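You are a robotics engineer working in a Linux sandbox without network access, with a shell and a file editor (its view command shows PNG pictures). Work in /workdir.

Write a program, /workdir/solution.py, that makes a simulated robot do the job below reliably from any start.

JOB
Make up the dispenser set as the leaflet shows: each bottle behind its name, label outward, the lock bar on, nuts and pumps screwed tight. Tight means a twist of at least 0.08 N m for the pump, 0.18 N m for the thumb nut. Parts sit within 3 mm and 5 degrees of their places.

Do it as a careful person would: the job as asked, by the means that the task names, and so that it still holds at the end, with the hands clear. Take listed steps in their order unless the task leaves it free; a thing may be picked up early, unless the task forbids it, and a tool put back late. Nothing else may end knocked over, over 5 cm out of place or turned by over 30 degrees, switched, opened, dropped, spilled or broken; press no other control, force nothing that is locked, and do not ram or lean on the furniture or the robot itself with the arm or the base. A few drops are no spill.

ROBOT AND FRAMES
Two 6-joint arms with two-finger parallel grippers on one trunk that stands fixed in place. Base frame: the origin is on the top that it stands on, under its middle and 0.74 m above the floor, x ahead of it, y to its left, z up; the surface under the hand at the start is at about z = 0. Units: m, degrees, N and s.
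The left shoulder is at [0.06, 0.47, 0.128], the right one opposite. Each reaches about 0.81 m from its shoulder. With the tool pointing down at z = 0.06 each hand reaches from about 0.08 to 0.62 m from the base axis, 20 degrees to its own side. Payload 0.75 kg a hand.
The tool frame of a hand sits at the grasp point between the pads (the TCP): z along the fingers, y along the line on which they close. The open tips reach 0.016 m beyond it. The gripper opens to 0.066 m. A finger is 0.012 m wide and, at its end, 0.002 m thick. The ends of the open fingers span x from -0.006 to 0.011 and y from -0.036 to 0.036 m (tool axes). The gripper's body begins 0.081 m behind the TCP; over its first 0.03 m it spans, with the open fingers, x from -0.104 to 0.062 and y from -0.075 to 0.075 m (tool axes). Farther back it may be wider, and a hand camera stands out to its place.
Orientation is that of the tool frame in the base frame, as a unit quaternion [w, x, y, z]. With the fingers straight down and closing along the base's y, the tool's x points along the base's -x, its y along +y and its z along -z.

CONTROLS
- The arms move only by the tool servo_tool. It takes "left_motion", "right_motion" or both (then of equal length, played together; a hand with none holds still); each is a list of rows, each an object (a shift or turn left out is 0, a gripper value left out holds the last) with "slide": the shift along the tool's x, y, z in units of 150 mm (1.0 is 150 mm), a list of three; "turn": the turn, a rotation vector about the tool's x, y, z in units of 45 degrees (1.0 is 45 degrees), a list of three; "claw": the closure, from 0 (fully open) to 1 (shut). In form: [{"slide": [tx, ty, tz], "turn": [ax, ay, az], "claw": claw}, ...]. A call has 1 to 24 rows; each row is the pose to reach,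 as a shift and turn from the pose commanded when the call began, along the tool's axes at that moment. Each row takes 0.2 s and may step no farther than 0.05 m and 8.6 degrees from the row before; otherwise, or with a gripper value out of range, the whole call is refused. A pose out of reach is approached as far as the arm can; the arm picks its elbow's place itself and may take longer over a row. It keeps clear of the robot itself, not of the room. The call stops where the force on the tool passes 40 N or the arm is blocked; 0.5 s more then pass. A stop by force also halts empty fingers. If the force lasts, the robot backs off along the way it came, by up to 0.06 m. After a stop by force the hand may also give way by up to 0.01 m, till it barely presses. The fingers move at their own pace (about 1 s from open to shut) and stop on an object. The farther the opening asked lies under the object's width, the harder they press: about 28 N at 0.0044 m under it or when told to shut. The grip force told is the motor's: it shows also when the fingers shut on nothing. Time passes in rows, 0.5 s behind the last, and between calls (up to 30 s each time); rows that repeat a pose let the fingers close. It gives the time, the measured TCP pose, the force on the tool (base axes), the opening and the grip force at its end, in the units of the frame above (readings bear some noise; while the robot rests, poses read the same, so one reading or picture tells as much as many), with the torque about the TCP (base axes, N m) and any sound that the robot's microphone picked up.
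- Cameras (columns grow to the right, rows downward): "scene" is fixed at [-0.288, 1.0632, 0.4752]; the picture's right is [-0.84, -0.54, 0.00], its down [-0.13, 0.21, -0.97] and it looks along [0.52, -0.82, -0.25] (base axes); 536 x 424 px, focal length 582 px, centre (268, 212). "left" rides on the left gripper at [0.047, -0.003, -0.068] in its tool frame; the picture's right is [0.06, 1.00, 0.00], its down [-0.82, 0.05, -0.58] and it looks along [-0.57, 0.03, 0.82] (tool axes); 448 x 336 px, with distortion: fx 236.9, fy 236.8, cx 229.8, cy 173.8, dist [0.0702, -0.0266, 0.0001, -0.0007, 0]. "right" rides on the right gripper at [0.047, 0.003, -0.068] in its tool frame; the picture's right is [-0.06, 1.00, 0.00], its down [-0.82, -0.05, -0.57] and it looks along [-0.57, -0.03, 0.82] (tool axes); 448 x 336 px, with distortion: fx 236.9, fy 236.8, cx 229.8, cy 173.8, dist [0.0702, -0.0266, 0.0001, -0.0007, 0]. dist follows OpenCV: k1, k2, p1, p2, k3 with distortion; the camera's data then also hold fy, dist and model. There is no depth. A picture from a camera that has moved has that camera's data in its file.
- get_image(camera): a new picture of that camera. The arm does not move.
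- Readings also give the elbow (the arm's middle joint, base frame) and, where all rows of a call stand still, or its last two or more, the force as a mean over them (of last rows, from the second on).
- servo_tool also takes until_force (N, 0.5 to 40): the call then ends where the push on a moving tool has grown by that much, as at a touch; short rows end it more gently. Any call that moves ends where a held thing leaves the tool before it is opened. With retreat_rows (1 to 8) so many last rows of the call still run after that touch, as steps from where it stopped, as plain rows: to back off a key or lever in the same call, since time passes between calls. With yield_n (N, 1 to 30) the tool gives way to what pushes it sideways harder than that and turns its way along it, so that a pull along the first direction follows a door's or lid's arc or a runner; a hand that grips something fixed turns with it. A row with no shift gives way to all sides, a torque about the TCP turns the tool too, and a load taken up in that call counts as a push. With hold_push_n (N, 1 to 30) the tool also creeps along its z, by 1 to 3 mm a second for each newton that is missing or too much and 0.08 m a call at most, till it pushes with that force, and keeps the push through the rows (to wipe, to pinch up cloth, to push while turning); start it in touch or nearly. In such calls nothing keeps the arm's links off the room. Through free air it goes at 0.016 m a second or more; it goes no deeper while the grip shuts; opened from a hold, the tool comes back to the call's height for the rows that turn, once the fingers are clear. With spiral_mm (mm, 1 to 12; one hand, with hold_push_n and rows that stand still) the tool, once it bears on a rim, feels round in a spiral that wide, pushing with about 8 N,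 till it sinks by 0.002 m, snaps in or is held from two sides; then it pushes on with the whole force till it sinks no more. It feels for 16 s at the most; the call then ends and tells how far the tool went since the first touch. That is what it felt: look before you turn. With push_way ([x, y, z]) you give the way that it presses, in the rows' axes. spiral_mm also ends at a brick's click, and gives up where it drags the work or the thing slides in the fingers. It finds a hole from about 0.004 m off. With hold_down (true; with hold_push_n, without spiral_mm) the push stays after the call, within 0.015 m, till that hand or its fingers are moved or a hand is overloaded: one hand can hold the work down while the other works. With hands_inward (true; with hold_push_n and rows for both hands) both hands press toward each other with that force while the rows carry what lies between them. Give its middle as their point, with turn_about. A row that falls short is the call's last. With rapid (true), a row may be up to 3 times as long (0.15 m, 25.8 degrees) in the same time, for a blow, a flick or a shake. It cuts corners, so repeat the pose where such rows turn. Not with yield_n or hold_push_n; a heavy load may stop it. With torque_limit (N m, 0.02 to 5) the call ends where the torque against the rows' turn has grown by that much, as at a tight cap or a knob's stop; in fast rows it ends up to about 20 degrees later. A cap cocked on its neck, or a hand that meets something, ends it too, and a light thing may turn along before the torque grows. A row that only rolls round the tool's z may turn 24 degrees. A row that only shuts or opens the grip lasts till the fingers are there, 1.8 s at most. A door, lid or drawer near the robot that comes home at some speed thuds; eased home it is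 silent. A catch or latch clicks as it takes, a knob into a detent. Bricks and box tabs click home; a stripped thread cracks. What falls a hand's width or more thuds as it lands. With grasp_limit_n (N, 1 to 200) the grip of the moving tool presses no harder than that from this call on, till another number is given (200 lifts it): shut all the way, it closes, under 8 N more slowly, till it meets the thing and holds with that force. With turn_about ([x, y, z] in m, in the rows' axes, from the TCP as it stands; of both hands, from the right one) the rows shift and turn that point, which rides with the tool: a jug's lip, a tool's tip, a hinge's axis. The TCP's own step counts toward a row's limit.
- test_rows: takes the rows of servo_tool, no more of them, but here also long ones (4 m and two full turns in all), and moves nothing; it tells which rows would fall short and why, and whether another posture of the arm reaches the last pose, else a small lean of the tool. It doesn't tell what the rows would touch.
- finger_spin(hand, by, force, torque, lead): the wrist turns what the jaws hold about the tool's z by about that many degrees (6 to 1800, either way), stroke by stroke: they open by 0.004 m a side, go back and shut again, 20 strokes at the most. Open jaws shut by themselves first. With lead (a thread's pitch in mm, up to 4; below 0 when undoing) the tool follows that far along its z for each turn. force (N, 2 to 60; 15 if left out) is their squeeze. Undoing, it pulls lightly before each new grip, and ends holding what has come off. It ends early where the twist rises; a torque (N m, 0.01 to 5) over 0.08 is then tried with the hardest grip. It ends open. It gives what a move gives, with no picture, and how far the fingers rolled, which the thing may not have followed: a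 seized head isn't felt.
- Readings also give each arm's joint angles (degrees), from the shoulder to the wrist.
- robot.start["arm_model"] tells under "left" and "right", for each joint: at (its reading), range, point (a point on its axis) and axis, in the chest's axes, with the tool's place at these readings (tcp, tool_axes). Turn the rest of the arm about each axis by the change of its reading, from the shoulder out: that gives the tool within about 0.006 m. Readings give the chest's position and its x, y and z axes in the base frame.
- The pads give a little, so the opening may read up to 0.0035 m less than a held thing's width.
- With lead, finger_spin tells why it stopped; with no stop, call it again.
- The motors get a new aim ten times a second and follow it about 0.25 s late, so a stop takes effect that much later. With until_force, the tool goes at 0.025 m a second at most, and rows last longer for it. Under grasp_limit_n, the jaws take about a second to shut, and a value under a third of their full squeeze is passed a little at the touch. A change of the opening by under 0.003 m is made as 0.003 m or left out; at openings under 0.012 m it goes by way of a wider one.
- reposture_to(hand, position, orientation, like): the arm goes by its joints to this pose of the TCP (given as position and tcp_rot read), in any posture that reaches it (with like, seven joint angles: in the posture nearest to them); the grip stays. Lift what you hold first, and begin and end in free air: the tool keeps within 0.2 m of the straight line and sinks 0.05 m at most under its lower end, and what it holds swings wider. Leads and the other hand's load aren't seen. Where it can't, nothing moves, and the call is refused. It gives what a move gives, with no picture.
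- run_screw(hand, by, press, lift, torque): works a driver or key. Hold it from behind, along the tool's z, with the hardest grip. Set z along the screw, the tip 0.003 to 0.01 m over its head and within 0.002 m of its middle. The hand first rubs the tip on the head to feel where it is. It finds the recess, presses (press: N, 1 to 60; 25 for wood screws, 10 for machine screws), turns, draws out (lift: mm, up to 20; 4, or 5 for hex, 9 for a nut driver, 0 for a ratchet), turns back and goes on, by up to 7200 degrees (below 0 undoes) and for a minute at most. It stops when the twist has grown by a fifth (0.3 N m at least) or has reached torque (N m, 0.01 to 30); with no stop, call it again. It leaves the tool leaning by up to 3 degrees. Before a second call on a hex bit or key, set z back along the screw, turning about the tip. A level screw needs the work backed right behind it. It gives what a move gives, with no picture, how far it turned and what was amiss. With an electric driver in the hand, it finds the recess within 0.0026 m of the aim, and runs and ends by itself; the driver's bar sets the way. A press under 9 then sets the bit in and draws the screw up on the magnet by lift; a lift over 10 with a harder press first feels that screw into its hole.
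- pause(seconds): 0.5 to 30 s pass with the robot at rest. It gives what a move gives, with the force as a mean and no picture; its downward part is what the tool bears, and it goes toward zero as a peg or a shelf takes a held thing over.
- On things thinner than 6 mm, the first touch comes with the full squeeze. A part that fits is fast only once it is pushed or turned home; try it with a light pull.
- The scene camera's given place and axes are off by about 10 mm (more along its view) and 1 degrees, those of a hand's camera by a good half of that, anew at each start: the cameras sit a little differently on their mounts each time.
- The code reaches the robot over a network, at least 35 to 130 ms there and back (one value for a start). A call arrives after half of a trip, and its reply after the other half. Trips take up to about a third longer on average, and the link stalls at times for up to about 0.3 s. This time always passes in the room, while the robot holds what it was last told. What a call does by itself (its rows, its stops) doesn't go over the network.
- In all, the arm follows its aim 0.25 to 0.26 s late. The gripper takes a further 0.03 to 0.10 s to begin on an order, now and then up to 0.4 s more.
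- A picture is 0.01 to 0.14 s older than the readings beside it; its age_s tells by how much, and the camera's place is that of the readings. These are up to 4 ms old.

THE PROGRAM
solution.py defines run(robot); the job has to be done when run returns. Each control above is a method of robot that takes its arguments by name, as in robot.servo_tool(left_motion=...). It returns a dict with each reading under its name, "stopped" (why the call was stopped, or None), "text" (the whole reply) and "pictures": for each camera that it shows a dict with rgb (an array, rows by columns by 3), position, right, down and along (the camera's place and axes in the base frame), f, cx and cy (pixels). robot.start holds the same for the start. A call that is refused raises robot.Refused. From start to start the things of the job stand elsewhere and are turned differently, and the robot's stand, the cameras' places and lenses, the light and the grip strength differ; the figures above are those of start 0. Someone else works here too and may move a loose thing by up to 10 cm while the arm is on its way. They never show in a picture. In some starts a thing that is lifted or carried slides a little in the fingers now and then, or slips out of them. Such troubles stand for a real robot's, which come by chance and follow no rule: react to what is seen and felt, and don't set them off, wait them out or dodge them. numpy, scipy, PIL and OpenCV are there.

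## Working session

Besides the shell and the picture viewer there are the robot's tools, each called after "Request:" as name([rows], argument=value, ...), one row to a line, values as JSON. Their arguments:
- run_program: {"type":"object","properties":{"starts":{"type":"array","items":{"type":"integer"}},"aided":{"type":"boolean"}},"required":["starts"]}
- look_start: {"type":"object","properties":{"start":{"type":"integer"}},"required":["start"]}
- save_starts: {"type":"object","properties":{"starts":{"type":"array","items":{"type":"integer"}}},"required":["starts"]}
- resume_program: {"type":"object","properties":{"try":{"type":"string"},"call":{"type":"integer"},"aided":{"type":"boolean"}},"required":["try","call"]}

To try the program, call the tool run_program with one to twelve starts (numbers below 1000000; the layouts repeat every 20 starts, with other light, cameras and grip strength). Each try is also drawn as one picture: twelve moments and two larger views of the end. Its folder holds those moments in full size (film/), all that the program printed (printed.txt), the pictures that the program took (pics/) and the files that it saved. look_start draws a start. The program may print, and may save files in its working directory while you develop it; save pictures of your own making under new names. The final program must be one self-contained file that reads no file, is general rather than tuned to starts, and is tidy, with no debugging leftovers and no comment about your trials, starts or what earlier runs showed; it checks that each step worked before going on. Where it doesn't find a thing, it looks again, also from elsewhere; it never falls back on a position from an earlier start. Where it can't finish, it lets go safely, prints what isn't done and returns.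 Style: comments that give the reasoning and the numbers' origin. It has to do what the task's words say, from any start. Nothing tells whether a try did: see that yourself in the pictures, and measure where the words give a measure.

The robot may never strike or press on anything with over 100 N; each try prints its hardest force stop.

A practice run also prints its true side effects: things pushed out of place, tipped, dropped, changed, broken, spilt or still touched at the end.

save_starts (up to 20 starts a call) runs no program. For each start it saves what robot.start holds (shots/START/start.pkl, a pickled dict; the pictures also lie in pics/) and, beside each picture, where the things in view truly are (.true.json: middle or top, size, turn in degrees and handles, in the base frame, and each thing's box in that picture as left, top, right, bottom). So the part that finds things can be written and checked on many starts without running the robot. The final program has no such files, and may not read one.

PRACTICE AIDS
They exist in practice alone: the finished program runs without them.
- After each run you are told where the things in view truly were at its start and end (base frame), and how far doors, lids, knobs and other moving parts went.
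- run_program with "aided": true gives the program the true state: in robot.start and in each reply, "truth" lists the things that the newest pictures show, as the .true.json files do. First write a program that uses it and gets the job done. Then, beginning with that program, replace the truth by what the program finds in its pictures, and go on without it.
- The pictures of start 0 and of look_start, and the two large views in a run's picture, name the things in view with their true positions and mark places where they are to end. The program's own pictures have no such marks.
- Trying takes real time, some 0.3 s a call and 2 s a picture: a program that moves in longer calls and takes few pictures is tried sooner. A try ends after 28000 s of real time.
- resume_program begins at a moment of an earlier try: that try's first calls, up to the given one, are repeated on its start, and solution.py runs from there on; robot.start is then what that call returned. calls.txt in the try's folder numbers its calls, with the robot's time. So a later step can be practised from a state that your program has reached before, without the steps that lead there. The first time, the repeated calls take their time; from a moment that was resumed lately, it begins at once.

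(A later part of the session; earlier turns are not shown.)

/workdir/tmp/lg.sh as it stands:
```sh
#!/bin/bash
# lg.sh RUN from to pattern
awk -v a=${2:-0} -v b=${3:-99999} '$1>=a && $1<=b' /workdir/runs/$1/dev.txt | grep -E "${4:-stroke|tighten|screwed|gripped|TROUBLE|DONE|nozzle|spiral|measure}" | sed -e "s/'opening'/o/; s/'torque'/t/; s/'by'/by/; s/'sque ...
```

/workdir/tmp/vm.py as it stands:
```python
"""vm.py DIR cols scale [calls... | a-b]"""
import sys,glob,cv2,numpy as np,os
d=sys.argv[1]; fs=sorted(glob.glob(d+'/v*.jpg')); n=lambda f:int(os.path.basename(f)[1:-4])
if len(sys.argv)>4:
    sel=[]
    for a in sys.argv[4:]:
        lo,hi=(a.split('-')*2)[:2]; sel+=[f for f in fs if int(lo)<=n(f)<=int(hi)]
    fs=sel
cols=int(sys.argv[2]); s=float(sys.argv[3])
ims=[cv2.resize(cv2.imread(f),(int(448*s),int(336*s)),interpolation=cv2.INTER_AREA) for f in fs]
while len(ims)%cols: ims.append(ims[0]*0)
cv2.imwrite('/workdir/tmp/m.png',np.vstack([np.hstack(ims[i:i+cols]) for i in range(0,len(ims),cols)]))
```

```bash
cd /workdir && bash tmp/lg.sh 051_start212 484 560 "." 170 | cut -c1-170 | grep -v "unreach" | head -100
```

```text
484 r go [289.2 36.9 198.4] hd 104 lean 6 off [0.8 1.7 -10.4] [-0.6 0.2 0.0] F [4.9 13.1 3.2] lag [-0.0 -2.6 0.9 0.0 -0.6 0.3] mv [-0.0 -0.5 1.3 0.2 -1.0 0.4] 
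485 r go [289.2 36.9 198.4] hd 104 lean 6 off [0.1 -0.1 -5.3] [-0.5 0.1 0.1] F [1.9 3.8 -0.3] lag [-0.0 -2.4 -0.3 0.0 -0.4 0.1] mv [0.0 -0.5 -0.1 -0.0 0.5 -0.1] 
486 r go [289.2 36.9 198.4] hd 104 lean 6 off [-0.0 -0.7 -2.2] [-0.4 0.1 -0.0] F [-0.4 -0.5 -2.5] lag [-0.0 -2.5 -0.2 0.1 -0.6 0.2] mv [-0.0 -0.0 -0.6 -0.0 0.5 0.1] 
487 TROUBLE {text: the right hand cannot reach [0.289 0.037 0.155]}
488 r go [330.0 -320.0 240.0] hd -0 lean 0 off [0.4 -1.6 -1.6] [0.1 -0.1 -0.2] F [4.2 2.6 1.6] lag [0.2 -1.2 0.0 0.1 -0.0 0.4] mv [-37.4 -52.9 69.6 1.2 -10.6 67.1] 
489 l go [181.3 139.2 286.8] hd -70 lean 15 off [-0.3 3.7 -0.3] [0.0 -0.1 0.1] F [-0.8 4.2 -2.9] lag [0.3 -0.1 -1.2 -0.0 -0.0 -0.4] mv [40.5 -1.4 -7.2 -0.4 -7.6 -29.3] 
490    l OK  stand r0.73 m0.74 n627 c0.00 s2 [226.1 16.5 1.9] yaw -166.0 tilt 0.3
491 l go [307.5 36.3 222.8] hd -0 lean 10 off [-0.5 0.2 -7.8] [1.2 0.6 -0.0] F [-6.1 9.4 -4.1] lag [-0.2 -0.6 -0.8 0.2 -0.2 0.3] mv [-13.0 50.3 -59.1 9.5 30.0 59.9] 
492    l OK  stand r0.71 m0.72 n350 c0.00 s2 [225.9 18.2 0.1] yaw -165.9 tilt 0.2
492 nozzle {turn: 272.0, best: 0.3617, other: 0.1676}
493 l go [290.2 53.3 222.8] hd 90 lean 10 off [1.0 0.6 -12.1] [1.4 0.8 0.3] F [5.3 -6.7 2.9] lag [0.3 -1.7 -0.3 -0.1 -0.0 0.2] mv [1.6 -20.8 35.3 -3.6 -28.1 88.8] 
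494    l OK  stand r0.58 m0.58 n697 c0.00 s3 [225.5 18.9 -0.3] yaw -165.9 tilt 0.4
494 nozzle {turn: 356.0, best: 0.2354, other: 0.1758}
495 l go [330.0 320.0 240.0] hd -0 lean 0 off [-2.0 0.7 -4.7] [0.5 1.0 -0.2] F [4.7 -3.1 1.6] lag [-0.1 -0.8 -0.3 -0.2 -0.1 -0.2] mv [-29.1 -27.8 30.6 -5.7 5.2 -119.6] 
496 r go [293.2 18.6 222.8] hd -80 lean 10 off [-1.1 -0.8 -7.5] [-1.0 0.5 -0.1] F [-6.2 -11.8 -5.7] lag [-0.0 -0.4 -1.2 0.2 -0.0 0.1] mv [33.5 45.4 -59.2 6.3 6.3 114.8] 
497    r OK  stand r0.64 m0.65 n759 c0.00 s2 [225.3 16.6 0.6] yaw -166.0 tilt 0.6
497 nozzle {turn: 8.0, best: 0.3821, other: 0.3342}
497 TROUBLE {text: "it cannot be seen where a pumps nozzle points"}
498 r go [330.0 -320.0 240.0] hd -0 lean 0 off [-2.0 1.0 -5.3] [-0.4 0.7 0.2] F [3.2 2.3 1.9] lag [-0.4 -0.9 -0.3 -0.1 -0.0 -0.5] mv [-32.5 -44.9 59.5 -6.8 -6.2 -114.1] 
499 l go [182.1 137.7 286.8] hd -70 lean 15 off [-1.1 2.9 -2.2] [0.4 0.1 -0.0] F [-1.0 4.0 -2.3] lag [0.1 -0.1 -1.1 -0.0 -0.2 -0.3] mv [40.8 -1.4 -6.8 -0.1 -7.6 -28.9] 
500    l OK  stand r0.74 m0.75 n643 c0.00 s1 [225.5 17.7 1.0] yaw -166.1 tilt 0.2
501 l go [307.8 35.9 222.9] hd -0 lean 10 off [-0.6 -0.2 -9.5] [1.1 0.9 0.0] F [-5.7 7.9 -4.0] lag [-0.1 -0.3 -1.2 -0.0 0.2 0.3] mv [-13.4 50.0 -58.7 9.9 30.2 59.7] 
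502    l OK  stand r0.71 m0.72 n360 c0.00 s2 [226.5 17.9 0.1] yaw -165.8 tilt 0.1
502 nozzle {turn: 352.0, best: 0.6682, other: 0.1901}
502    l OK  pump r0.68 m0.71 n89 c0.00 s1 [290.4 33.9 127.0] yaw 104.8 tilt 0.7
503 l go [330.0 320.0 240.0] hd -0 lean 0 off [-1.2 0.9 -5.8] [0.5 1.0 0.0] F [4.9 -2.6 2.3] lag [-0.0 -0.9 -0.3 -0.2 -0.2 -0.3] mv [-27.8 -48.3 65.2 -9.3 -22.4 -30.9] 
504 r go [290.2 34.0 203.1] hd 14 lean 6 off [-0.9 1.6 -12.7] [-1.4 0.5 -0.1] F [-4.6 -11.5 -4.7] lag [-0.1 -1.2 -0.1 0.3 -0.2 0.0] mv [36.2 53.5 -70.6 -0.1 11.4 21.8] 
505    r OK  stand r0.73 m0.74 n282 c0.00 s5 [226.4 18.1 0.5] yaw -166.3 tilt 0.5
505    r OK  pump r0.62 m0.65 n106 c0.00 s3 [290.1 34.1 127.7] yaw 103.8 tilt 0.9
506 r go [290.0 33.7 153.7] hd 15 lean 0 off [-1.7 3.4 26.0] [3.9 -1.1 0.2] F [0.0 2.2 23.6] lag [-0.2 3.2 -0.8 -0.5 1.6 -0.3] mv [-0.1 1.7 -1.1 0.7 0.7 -0.0] 
507 CALL test_rows {} t None every row is in reach
508 CALL test_rows {} t None every row is in reach
508 range {low: -160.0, high: 125.0}
509 r go [288.3 37.1 197.2] hd 15 lean 7 off [0.2 -0.5 -17.1] [-1.9 0.7 0.0] F [2.3 4.8 0.4] lag [0.0 -1.5 -1.0 0.1 0.3 0.0] mv [-0.0 -1.2 2.2 -0.1 -1.5 -0.1] 
510 r go [288.3 37.1 197.2] hd 15 lean 7 off [-0.3 0.3 -11.2] [-1.2 0.6 0.1] F [4.7 9.4 3.5] lag [-0.0 -1.3 -1.0 0.0 0.2 0.3] mv [0.0 -0.2 -0.8 0.2 0.3 0.0] 
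511 r go [288.3 37.1 197.2] hd 15 lean 7 off [-0.3 0.6 -9.1] [-0.7 0.5 -0.1] F [6.7 13.8 3.7] lag [-0.0 -1.4 -1.7 -0.3 0.7 0.0] mv [-0.0 -0.4 0.3 0.1 -0.4 0.2] 
512 r go [288.3 37.1 197.2] hd 15 lean 7 off [0.2 -0.6 -4.8] [-0.9 0.3 0.0] F [-1.3 -3.6 -3.6] lag [0.0 -2.0 -0.7 -0.1 -0.3 -0.4] mv [0.0 0.4 -1.6 -0.3 1.3 -0.2] 
514 r go [290.0 33.7 153.7] hd -166 lean 0 off [-2.2 4.4 25.9] [3.7 -1.3 0.5] F [2.5 6.5 19.7] lag [-0.4 1.5 0.5 -0.3 0.7 -0.3] mv [-0.1 -0.3 4.1 0.6 -2.0 -0.3] 
515    r OK  pump r0.58 m0.60 n106 c0.00 s2 [289.8 36.4 128.0] yaw 104.4 tilt 0.8
516 r go [290.0 35.6 148.7] hd -166 lean 0 off [-2.1 2.9 30.5] [3.7 -1.3 0.2] F [-5.1 -9.9 15.2] lag [-0.2 1.7 0.5 -0.5 0.1 -0.3] mv [0.2 1.5 -2.9 -0.1 1.8 0.0] 
516 TROUBLE {text: something is in the way of the right hand}
517 r go [287.9 38.5 203.4] hd -166 lean 7 off [0.3 0.3 -7.3] [-0.6 0.1 -0.0] F [0.0 0.0 -2.0] lag [-0.0 -1.6 -1.9 0.1 0.5 -0.1] mv [0.0 -2.8 2.0 -0.1 -2.1 0.0] 
519 r go [330.0 -320.0 240.0] hd -0 lean 0 off [0.6 0.6 -2.6] [-0.4 0.1 0.2] F [4.8 2.4 2.0] lag [-0.3 -1.2 0.0 0.2 0.0 0.3] mv [-36.4 -51.6 67.4 -0.8 -8.6 157.8] 
520 l go [182.2 138.0 286.8] hd -70 lean 15 off [-0.3 5.1 -3.2] [0.5 -0.1 0.2] F [-2.3 3.8 -3.8] lag [0.2 0.3 -1.7 0.2 0.0 -0.5] mv [40.8 -1.9 -6.3 -0.4 -7.7 -28.8] 
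521    l OK  stand r0.74 m0.74 n621 c0.00 s1 [225.6 17.7 1.1] yaw -166.1 tilt 0.1
522 l go [307.4 36.0 221.5] hd -0 lean 10 off [1.1 0.5 -9.0] [1.1 0.9 -0.2] F [-2.9 3.6 -0.7] lag [0.1 -0.7 -0.4 0.0 -0.3 0.6] mv [-13.2 50.5 -59.3 9.8 30.1 59.3] 
523    l OK  stand r0.70 m0.71 n350 c0.00 s1 [226.6 17.7 1.1] yaw -165.9 tilt 0.0
523 nozzle {turn: 356.0, best: 0.4772, other: 0.1826}
524 l go [290.1 53.4 221.6] hd 90 lean 10 off [2.4 -0.3 -14.3] [1.9 1.0 0.1] F [5.1 -6.6 1.6] lag [0.3 -2.2 0.5 0.0 -0.5 0.4] mv [1.8 -20.6 35.0 -4.0 -27.6 88.8] 
525    l OK  stand r0.57 m0.57 n677 c0.00 s2 [225.6 18.4 -0.3] yaw -165.9 tilt 0.2
525 nozzle {turn: 32.0, best: 0.218, other: 0.2044}
526 l go [330.0 320.0 240.0] hd -0 lean 0 off [-1.2 -0.2 -5.0] [0.7 0.9 -0.1] F [3.7 -3.6 0.9] lag [-0.4 -1.0 0.0 0.1 -0.1 -0.6] mv [-28.9 -28.1 30.6 -5.6 5.1 -119.1] 
527 r go [293.2 18.8 221.5] hd -80 lean 10 off [1.2 -0.5 -9.3] [-1.2 0.5 -0.2] F [-4.3 -9.8 -3.8] lag [0.2 -0.7 -0.7 0.2 -0.1 0.3] mv [32.8 46.4 -60.9 6.6 7.6 114.5] 
528    r OK  stand r0.62 m0.62 n793 c0.00 s2 [226.3 18.0 0.4] yaw -165.9 tilt 0.3
528 nozzle {turn: 304.0, best: 0.3354, other: 0.3045}
528 TROUBLE {text: "it cannot be seen where a pumps nozzle points"}
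529 r go [330.0 -320.0 240.0] hd -0 lean 0 off [0.6 -0.9 -4.7] [-0.5 0.6 0.3] F [4.0 3.5 2.8] lag [0.0 -1.0 -0.1 0.1 0.0 0.1] mv [-33.1 -46.0 61.1 -6.5 -7.4 -115.0] 
530 l go [182.3 137.9 286.8] hd -70 lean 15 off [-0.0 2.4 -2.5] [0.5 0.1 -0.1] F [-1.3 4.1 -3.0] lag [0.2 -0.2 -0.9 0.1 -0.3 -0.1] mv [40.4 -1.4 -6.8 0.1 -7.5 -29.5] 
531    l OK  stand r0.73 m0.74 n637 c0.00 s0 [225.7 17.7 1.1] yaw -166.1 tilt 0.2
532 l go [307.7 36.3 221.7] hd -0 lean 10 off [-0.3 0.2 -10.2] [1.1 0.6 -0.1] F [-6.5 9.2 -4.0] lag [-0.2 -0.0 -1.8 0.2 0.6 0.5] mv [-13.0 49.0 -56.7 9.4 28.8 59.7] 
533    l OK  stand r0.69 m0.70 n364 c0.00 s1 [226.8 17.9 0.5] yaw -165.8 tilt 0.1
533 nozzle {turn: 68.0, best: 0.2093, other: 0.1908}
534 l go [290.4 53.7 221.7] hd 90 lean 10 off [1.7 -0.0 -15.0] [1.7 0.9 -0.1] F [4.6 -6.8 2.5] lag [0.2 -1.9 -0.1 -0.0 -0.1 0.6] mv [1.6 -19.7 33.4 -3.7 -26.9 88.7] 
535    l OK  stand r0.56 m0.57 n673 c0.00 s1 [226.2 18.3 -0.2] yaw -166.0 tilt 0.2
535 nozzle {turn: 348.0, best: 0.1881, other: 0.1079}
536 l go [330.0 320.0 240.0] hd -0 lean 0 off [-1.1 0.5 -7.9] [0.6 1.3 0.1] F [2.9 -2.5 1.9] lag [-0.1 -1.1 -0.4 -0.2 0.2 -0.4] mv [-29.3 -27.5 30.2 -5.4 5.5 -119.2] 
537 r go [293.4 19.1 221.7] hd -80 lean 10 off [0.8 -0.1 -10.5] [-1.5 0.5 0.0] F [-2.6 -4.8 -2.3] lag [0.1 -0.9 -0.2 0.3 -0.5 0.3] mv [33.0 46.3 -61.3 6.7 7.6 114.7] 
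538    r OK  stand r0.61 m0.62 n800 c0.00 s2 [226.5 18.2 0.6] yaw -166.0 tilt 0.2
538 nozzle {turn: 304.0, best: 0.3895, other: 0.312}
538 TROUBLE {text: "it cannot be seen where a pumps nozzle points"}
539 r go [330.0 -320.0 240.0] hd -0 lean 0 off [-1.6 1.1 -6.5] [-0.5 0.9 -0.0] F [4.6 3.2 1.8] lag [-0.4 -0.9 -0.3 -0.1 0.1 -0.7] mv [-32.5 -46.3 61.7 -6.5 -7.5 -113.8] 
540 l go [182.3 137.9 286.8] hd -70 lean 15 off [0.1 2.6 -3.2] [0.3 0.0 -0.1] F [-1.9 3.4 -2.6] lag [0.2 -0.0 -1.3 -0.1 0.2 -0.1] mv [40.7 -1.7 -6.9 -0.2 -7.6 -29.3] 
541    l OK  stand r0.73 m0.73 n634 c0.00 s0 [225.9 17.9 1.1] yaw -166.0 tilt 0.1
542 l go [307.7 36.5 221.7] hd -0 lean 10 off [-0.8 -1.8 -9.5] [1.1 0.5 0.0] F [-6.4 8.8 -4.2] lag [-0.3 -0.6 -0.6 0.3 0.1 0.2] mv [-12.9 49.6 -58.2 9.4 29.7 60.0] 
543    l OK  stand r0.73 m0.74 n366 c0.00 s1 [226.6 17.8 0.5] yaw -165.8 tilt 0.0
543 nozzle {turn: 24.0, best: 0.632, other: 0.2012}
543    l OK  pump r0.73 m0.77 n88 c0.00 s1 [290.5 33.7 127.2] yaw 92.0 tilt 1.0
544 l go [330.0 320.0 240.0] hd -0 lean 0 off [0.3 -0.8 -5.8] [0.6 1.1 0.1] F [5.2 -3.4 1.8] lag [-0.2 -1.3 0.2 -0.1 -0.3 -0.5] mv [-27.9 -47.7 64.3 -9.0 -21.8 -30.9] 
545 r go [290.5 33.9 203.1] hd 2 lean 6 off [0.4 2.1 -12.8] [-1.5 0.6 0.1] F [-4.0 -10.3 -3.5] lag [0.0 -1.9 1.5 0.2 -1.1 0.4] mv [36.0 54.5 -73.0 0.1 12.7 34.0] 
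546    r OK  stand r0.80 m0.81 n321 c0.00 s1 [226.2 17.6 1.7] yaw -166.0 tilt 0.2
546    r OK  pump r0.63 m0.65 n105 c0.00 s0 [290.2 33.7 128.6] yaw 92.1 tilt 0.9
546 TROUBLE {text: the right hand cannot reach [0.29  0.034 0.154]}
547 r go [330.0 -320.0 240.0] hd -0 lean 0 off [2.3 1.5 -6.5] [-0.7 0.7 0.2] F [4.6 2.5 2.8] lag [-0.3 -1.5 0.3 0.1 0.2 -0.3] mv [-36.0 -54.3 73.0 -0.4 -13.0 -34.2] 
548 l go [182.3 137.9 286.8] hd -70 lean 15 off [1.0 1.7 -2.4] [0.4 0.2 0.3] F [-1.6 4.2 -3.3] lag [0.3 -0.4 -0.8 -0.0 -0.1 -0.4] mv [40.4 -1.6 -6.7 -0.1 -7.6 -29.1] 
549    l OK  stand r0.73 m0.74 n647 c0.00 s0 [226.0 17.7 0.9] yaw -166.1 tilt 0.1
550 l go [307.6 34.3 221.4] hd -0 lean 10 off [-1.0 0.7 -10.4] [1.2 0.9 -0.0] F [-6.5 9.8 -3.8] lag [-0.1 0.2 -2.2 0.1 0.7 0.4] mv [-12.6 49.4 -57.5 9.4 29.2 59.8] 
551    l OK  stand r0.73 m0.74 n372 c0.00 s1 [227.0 18.2 0.8] yaw -165.8 tilt 0.0
551 nozzle {turn: 100.0, best: 0.9587, other: 0.4374}
551    l OK  pump r0.84 m0.88 n88 c0.00 s0 [290.9 34.1 127.0] yaw -166.9 tilt 0.6
552 l go [330.0 320.0 240.0] hd -0 lean 0 off [-0.7 -1.5 -6.4] [0.7 1.0 0.0] F [3.6 -3.5 2.2] lag [-0.5 -1.2 0.0 0.0 -0.1 -0.8] mv [-27.5 -47.9 64.4 -9.4 -22.0 -30.6] 
553 r go [290.5 33.9 202.5] hd 103 lean 6 off [0.8 -0.4 -13.3] [-1.4 0.5 0.2] F [-5.1 -11.4 -3.9] lag [0.2 -0.4 -1.5 0.1 0.5 -0.1] mv [36.1 50.8 -66.4 -0.1 9.2 -66.9] 
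554    r OK  stand r0.63 m0.65 n492 c0.00 s9 [227.0 17.4 0.2] yaw -166.0 tilt 0.8
554    r OK  pump r0.77 m0.80 n106 c0.00 s1 [291.1 34.7 125.9] yaw -166.7 tilt 1.0
554 TROUBLE {text: the right hand cannot reach [0.291 0.034 0.153]}
555 r go [330.0 -320.0 240.0] hd -0 lean 0 off [-0.4 0.2 -6.4] [-0.5 0.9 0.0] F [4.6 3.4 1.1] lag [-0.2 -1.0 -0.2 0.1 0.1 0.3] mv [-36.6 -50.8 66.3 0.7 -8.7 66.6] 
556 l go [182.5 138.0 286.8] hd -70 lean 15 off [-1.2 2.0 -3.1] [0.6 0.2 0.0] F [-1.5 4.3 -3.2] lag [0.0 -0.3 -0.9 0.1 -0.3 -0.5] mv [40.4 -1.6 -6.8 0.1 -7.2 -29.3] 
557    l OK  stand r0.74 m0.74 n630 c0.00 s0 [225.9 18.0 1.1] yaw -166.1 tilt 0.2
558 l go [308.2 34.3 220.4] hd -0 lean 10 off [-1.1 0.1 -10.9] [1.1 0.7 -0.0] F [-5.4 9.2 -4.3] lag [-0.2 0.2 -2.4 0.2 0.9 0.4] mv [-13.0 49.4 -57.1 9.4 28.5 59.6] 
559    l OK  stand r0.75 m0.76 n349 c0.00 s1 [227.0 18.1 0.8] yaw -165.9 tilt 0.1
559 nozzle {turn: 0.0, best: 0.9664, other: 0.4647}
```

```bash
cd /workdir && python3 tmp/vm.py runs/051_start212 4 1.0 490-530
```

```text
(no output)
```

View /workdir/tmp/m.png

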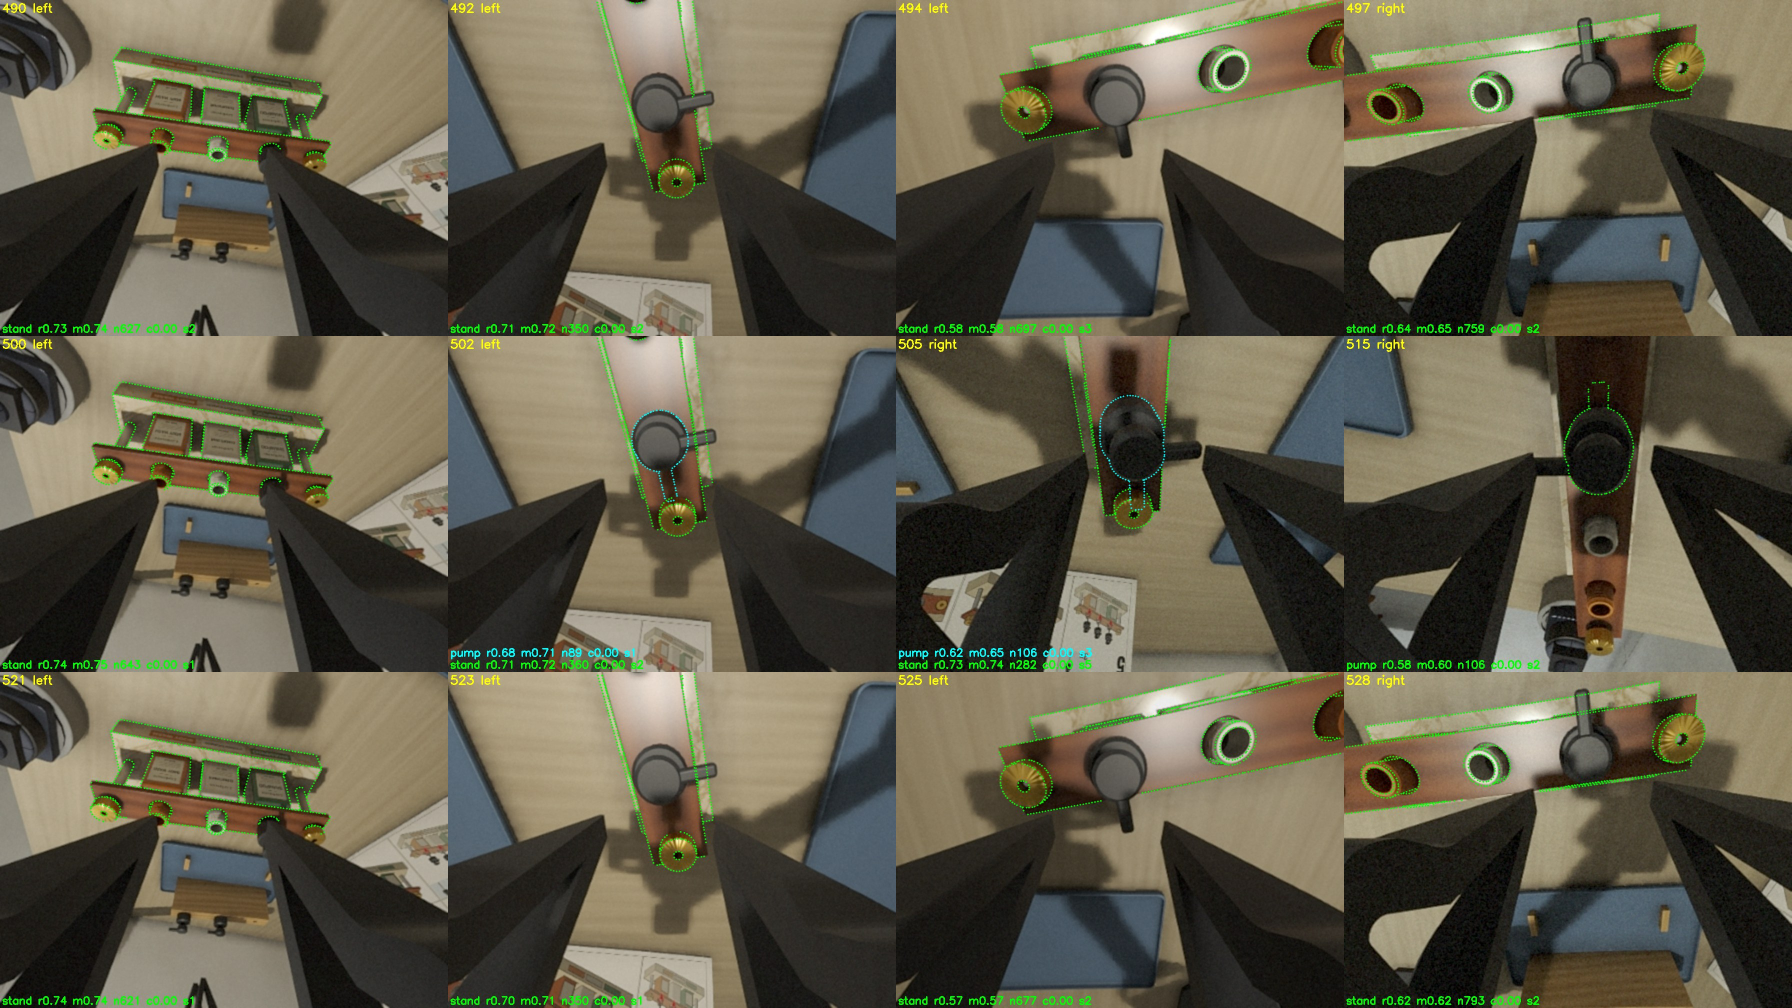

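```bash
cd /workdir && ls dev tmp | head -120 && wc -l dev/s*.py && cat dev/s00_head.py
```

```text
dev:
bundle.py
dbg.py
devlog.py
e1.py
e10.py
e11.py
e12.py
e13.py
e14.py
e15.py
e16.py
e2.py
e3.py
e4.py
e5.py
e6.py
e7.py
e8.py
e9.py
geo.py
kin0.py
p2.py
p3.py
p4.py
p5.py
p6.py
probe_lib.py
s00_head.py
s10_shapes.py
s20_view.py
s30_parts.py
s40_belief.py
s50_arm.py
s60_scene.py
s70_moves.py
s80_stand.py
s82_search.py
s84_hands.py
s85_salvage.py
s86_bottles.py
s88_bar.py
s90_nuts.py
s95_job.py
t1.py
t2.py

tmp:
_all.py
a.png
a1.py
a2.py
a3.py
a4.py
a5.py
c.png
cal_items.pkl
crop.py
dev_bak_048
ds.py
ds_1.pkl
ds_10.pkl
ds_3.pkl
ds_4.pkl
ds_8.pkl
ds_9.pkl
ed50.py
ed51.py
ed52.py
ed53.py
f1.py
f2.py
f3.py
f4.py
f5.py
f6.py
f7.py
f8.py
g1.py
g2.py
g3.py
g4.py
h1.py
h2.py
i1.py
i2.py
lay.py
lg.sh
m.png
m1.png
mkds.py
mont.py
noz.py
nutfit.py
o1.txt
o2.txt
p1.py
p2.py
p3.py
q0.txt
q1.py
q1.txt
q2.py
q3.py
r1.py
rd.py
replay
replay_state
rp.py
s50_arm_jointspace.py
sheet.py
sheet_left.png
sheet_right.png
sheet_scene.png
show.py
sm.sh
sol047.py
sub.py
views.py
vm.py
    91 dev/s00_head.py
   189 dev/s10_shapes.py
   221 dev/s20_view.py
    88 dev/s30_parts.py
   117 dev/s40_belief.py
   406 dev/s50_arm.py
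   240 dev/s60_scene.py
    59 dev/s70_moves.py
   168 dev/s80_stand.py
    70 dev/s82_search.py
   215 dev/s84_hands.py
    88 dev/s85_salvage.py
    88 dev/s86_bottles.py
    23 dev/s88_bar.py
   260 dev/s90_nuts.py
    85 dev/s95_job.py
  2408 total
"""Make up the dispenser set."""
import itertools
import re

import cv2
import numpy as np
from scipy.spatial.transform import Rotation

MM = 0.001
DEG = np.pi / 180
UP = np.array([0.0, 0.0, 1.0])


class Trouble(Exception):
    """A step did not work out; the caller may try it again."""


# ---------------------------------------------------------------- poses (4 x 4)

def mm(*values):
    return np.array(values, float) * MM


def pose(shift=(0, 0, 0), turn=(0, 0, 0)):
    """The pose with this origin and this rotation vector (radians)."""
    T = np.eye(4)
    T[:3, :3] = cv2.Rodrigues(np.array(turn, float))[0]
    T[:3, 3] = shift
    return T


def upright(x, y, z, yaw):
    return pose((x, y, z), (0, 0, yaw))


def inverse(T):
    back = np.eye(4)
    back[:3, :3] = T[:3, :3].T
    back[:3, 3] = -T[:3, :3].T @ T[:3, 3]
    return back


def carry(T, points):
    return np.asarray(points, float) @ T[:3, :3].T + T[:3, 3]


def six(T):
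    """Shift and rotation vector of a pose, as six numbers."""
    return np.r_[T[:3, 3], Rotation.from_matrix(T[:3, :3]).as_rotvec()]


def unsix(v):
    return pose(v[:3], v[3:])


def adjoint(T):
    """Takes a small motion (shift, turn) given in frame T into T's parent frame."""
    R, (x, y, z) = T[:3, :3], T[:3, 3]
    A = np.zeros((6, 6))
    A[:3, :3] = A[3:, 3:] = R
    A[:3, 3:] = np.array([[0, -z, y], [z, 0, -x], [-y, x, 0]]) @ R
    return A


def spread_of(shift, turn):
    """Covariance of a pose from its deviations in mm and degrees, one or three of each."""
    return np.diag(np.r_[np.ones(3) * shift * MM, np.ones(3) * turn * DEG] ** 2)


def yaw_of(T):
    return np.arctan2(T[1, 0], T[0, 0])


def tilt_of(T):
    return np.arccos(np.clip(T[2, 2], -1, 1))


def wrap(angle, period=2 * np.pi):
    return (angle + period / 2) % period - period / 2


def heading_of(v):
    return np.arctan2(v[1], v[0])


def length(v):
    return float(np.linalg.norm(v))


def unit(v):
    return np.asarray(v, float) / (length(v) + 1e-12)
```

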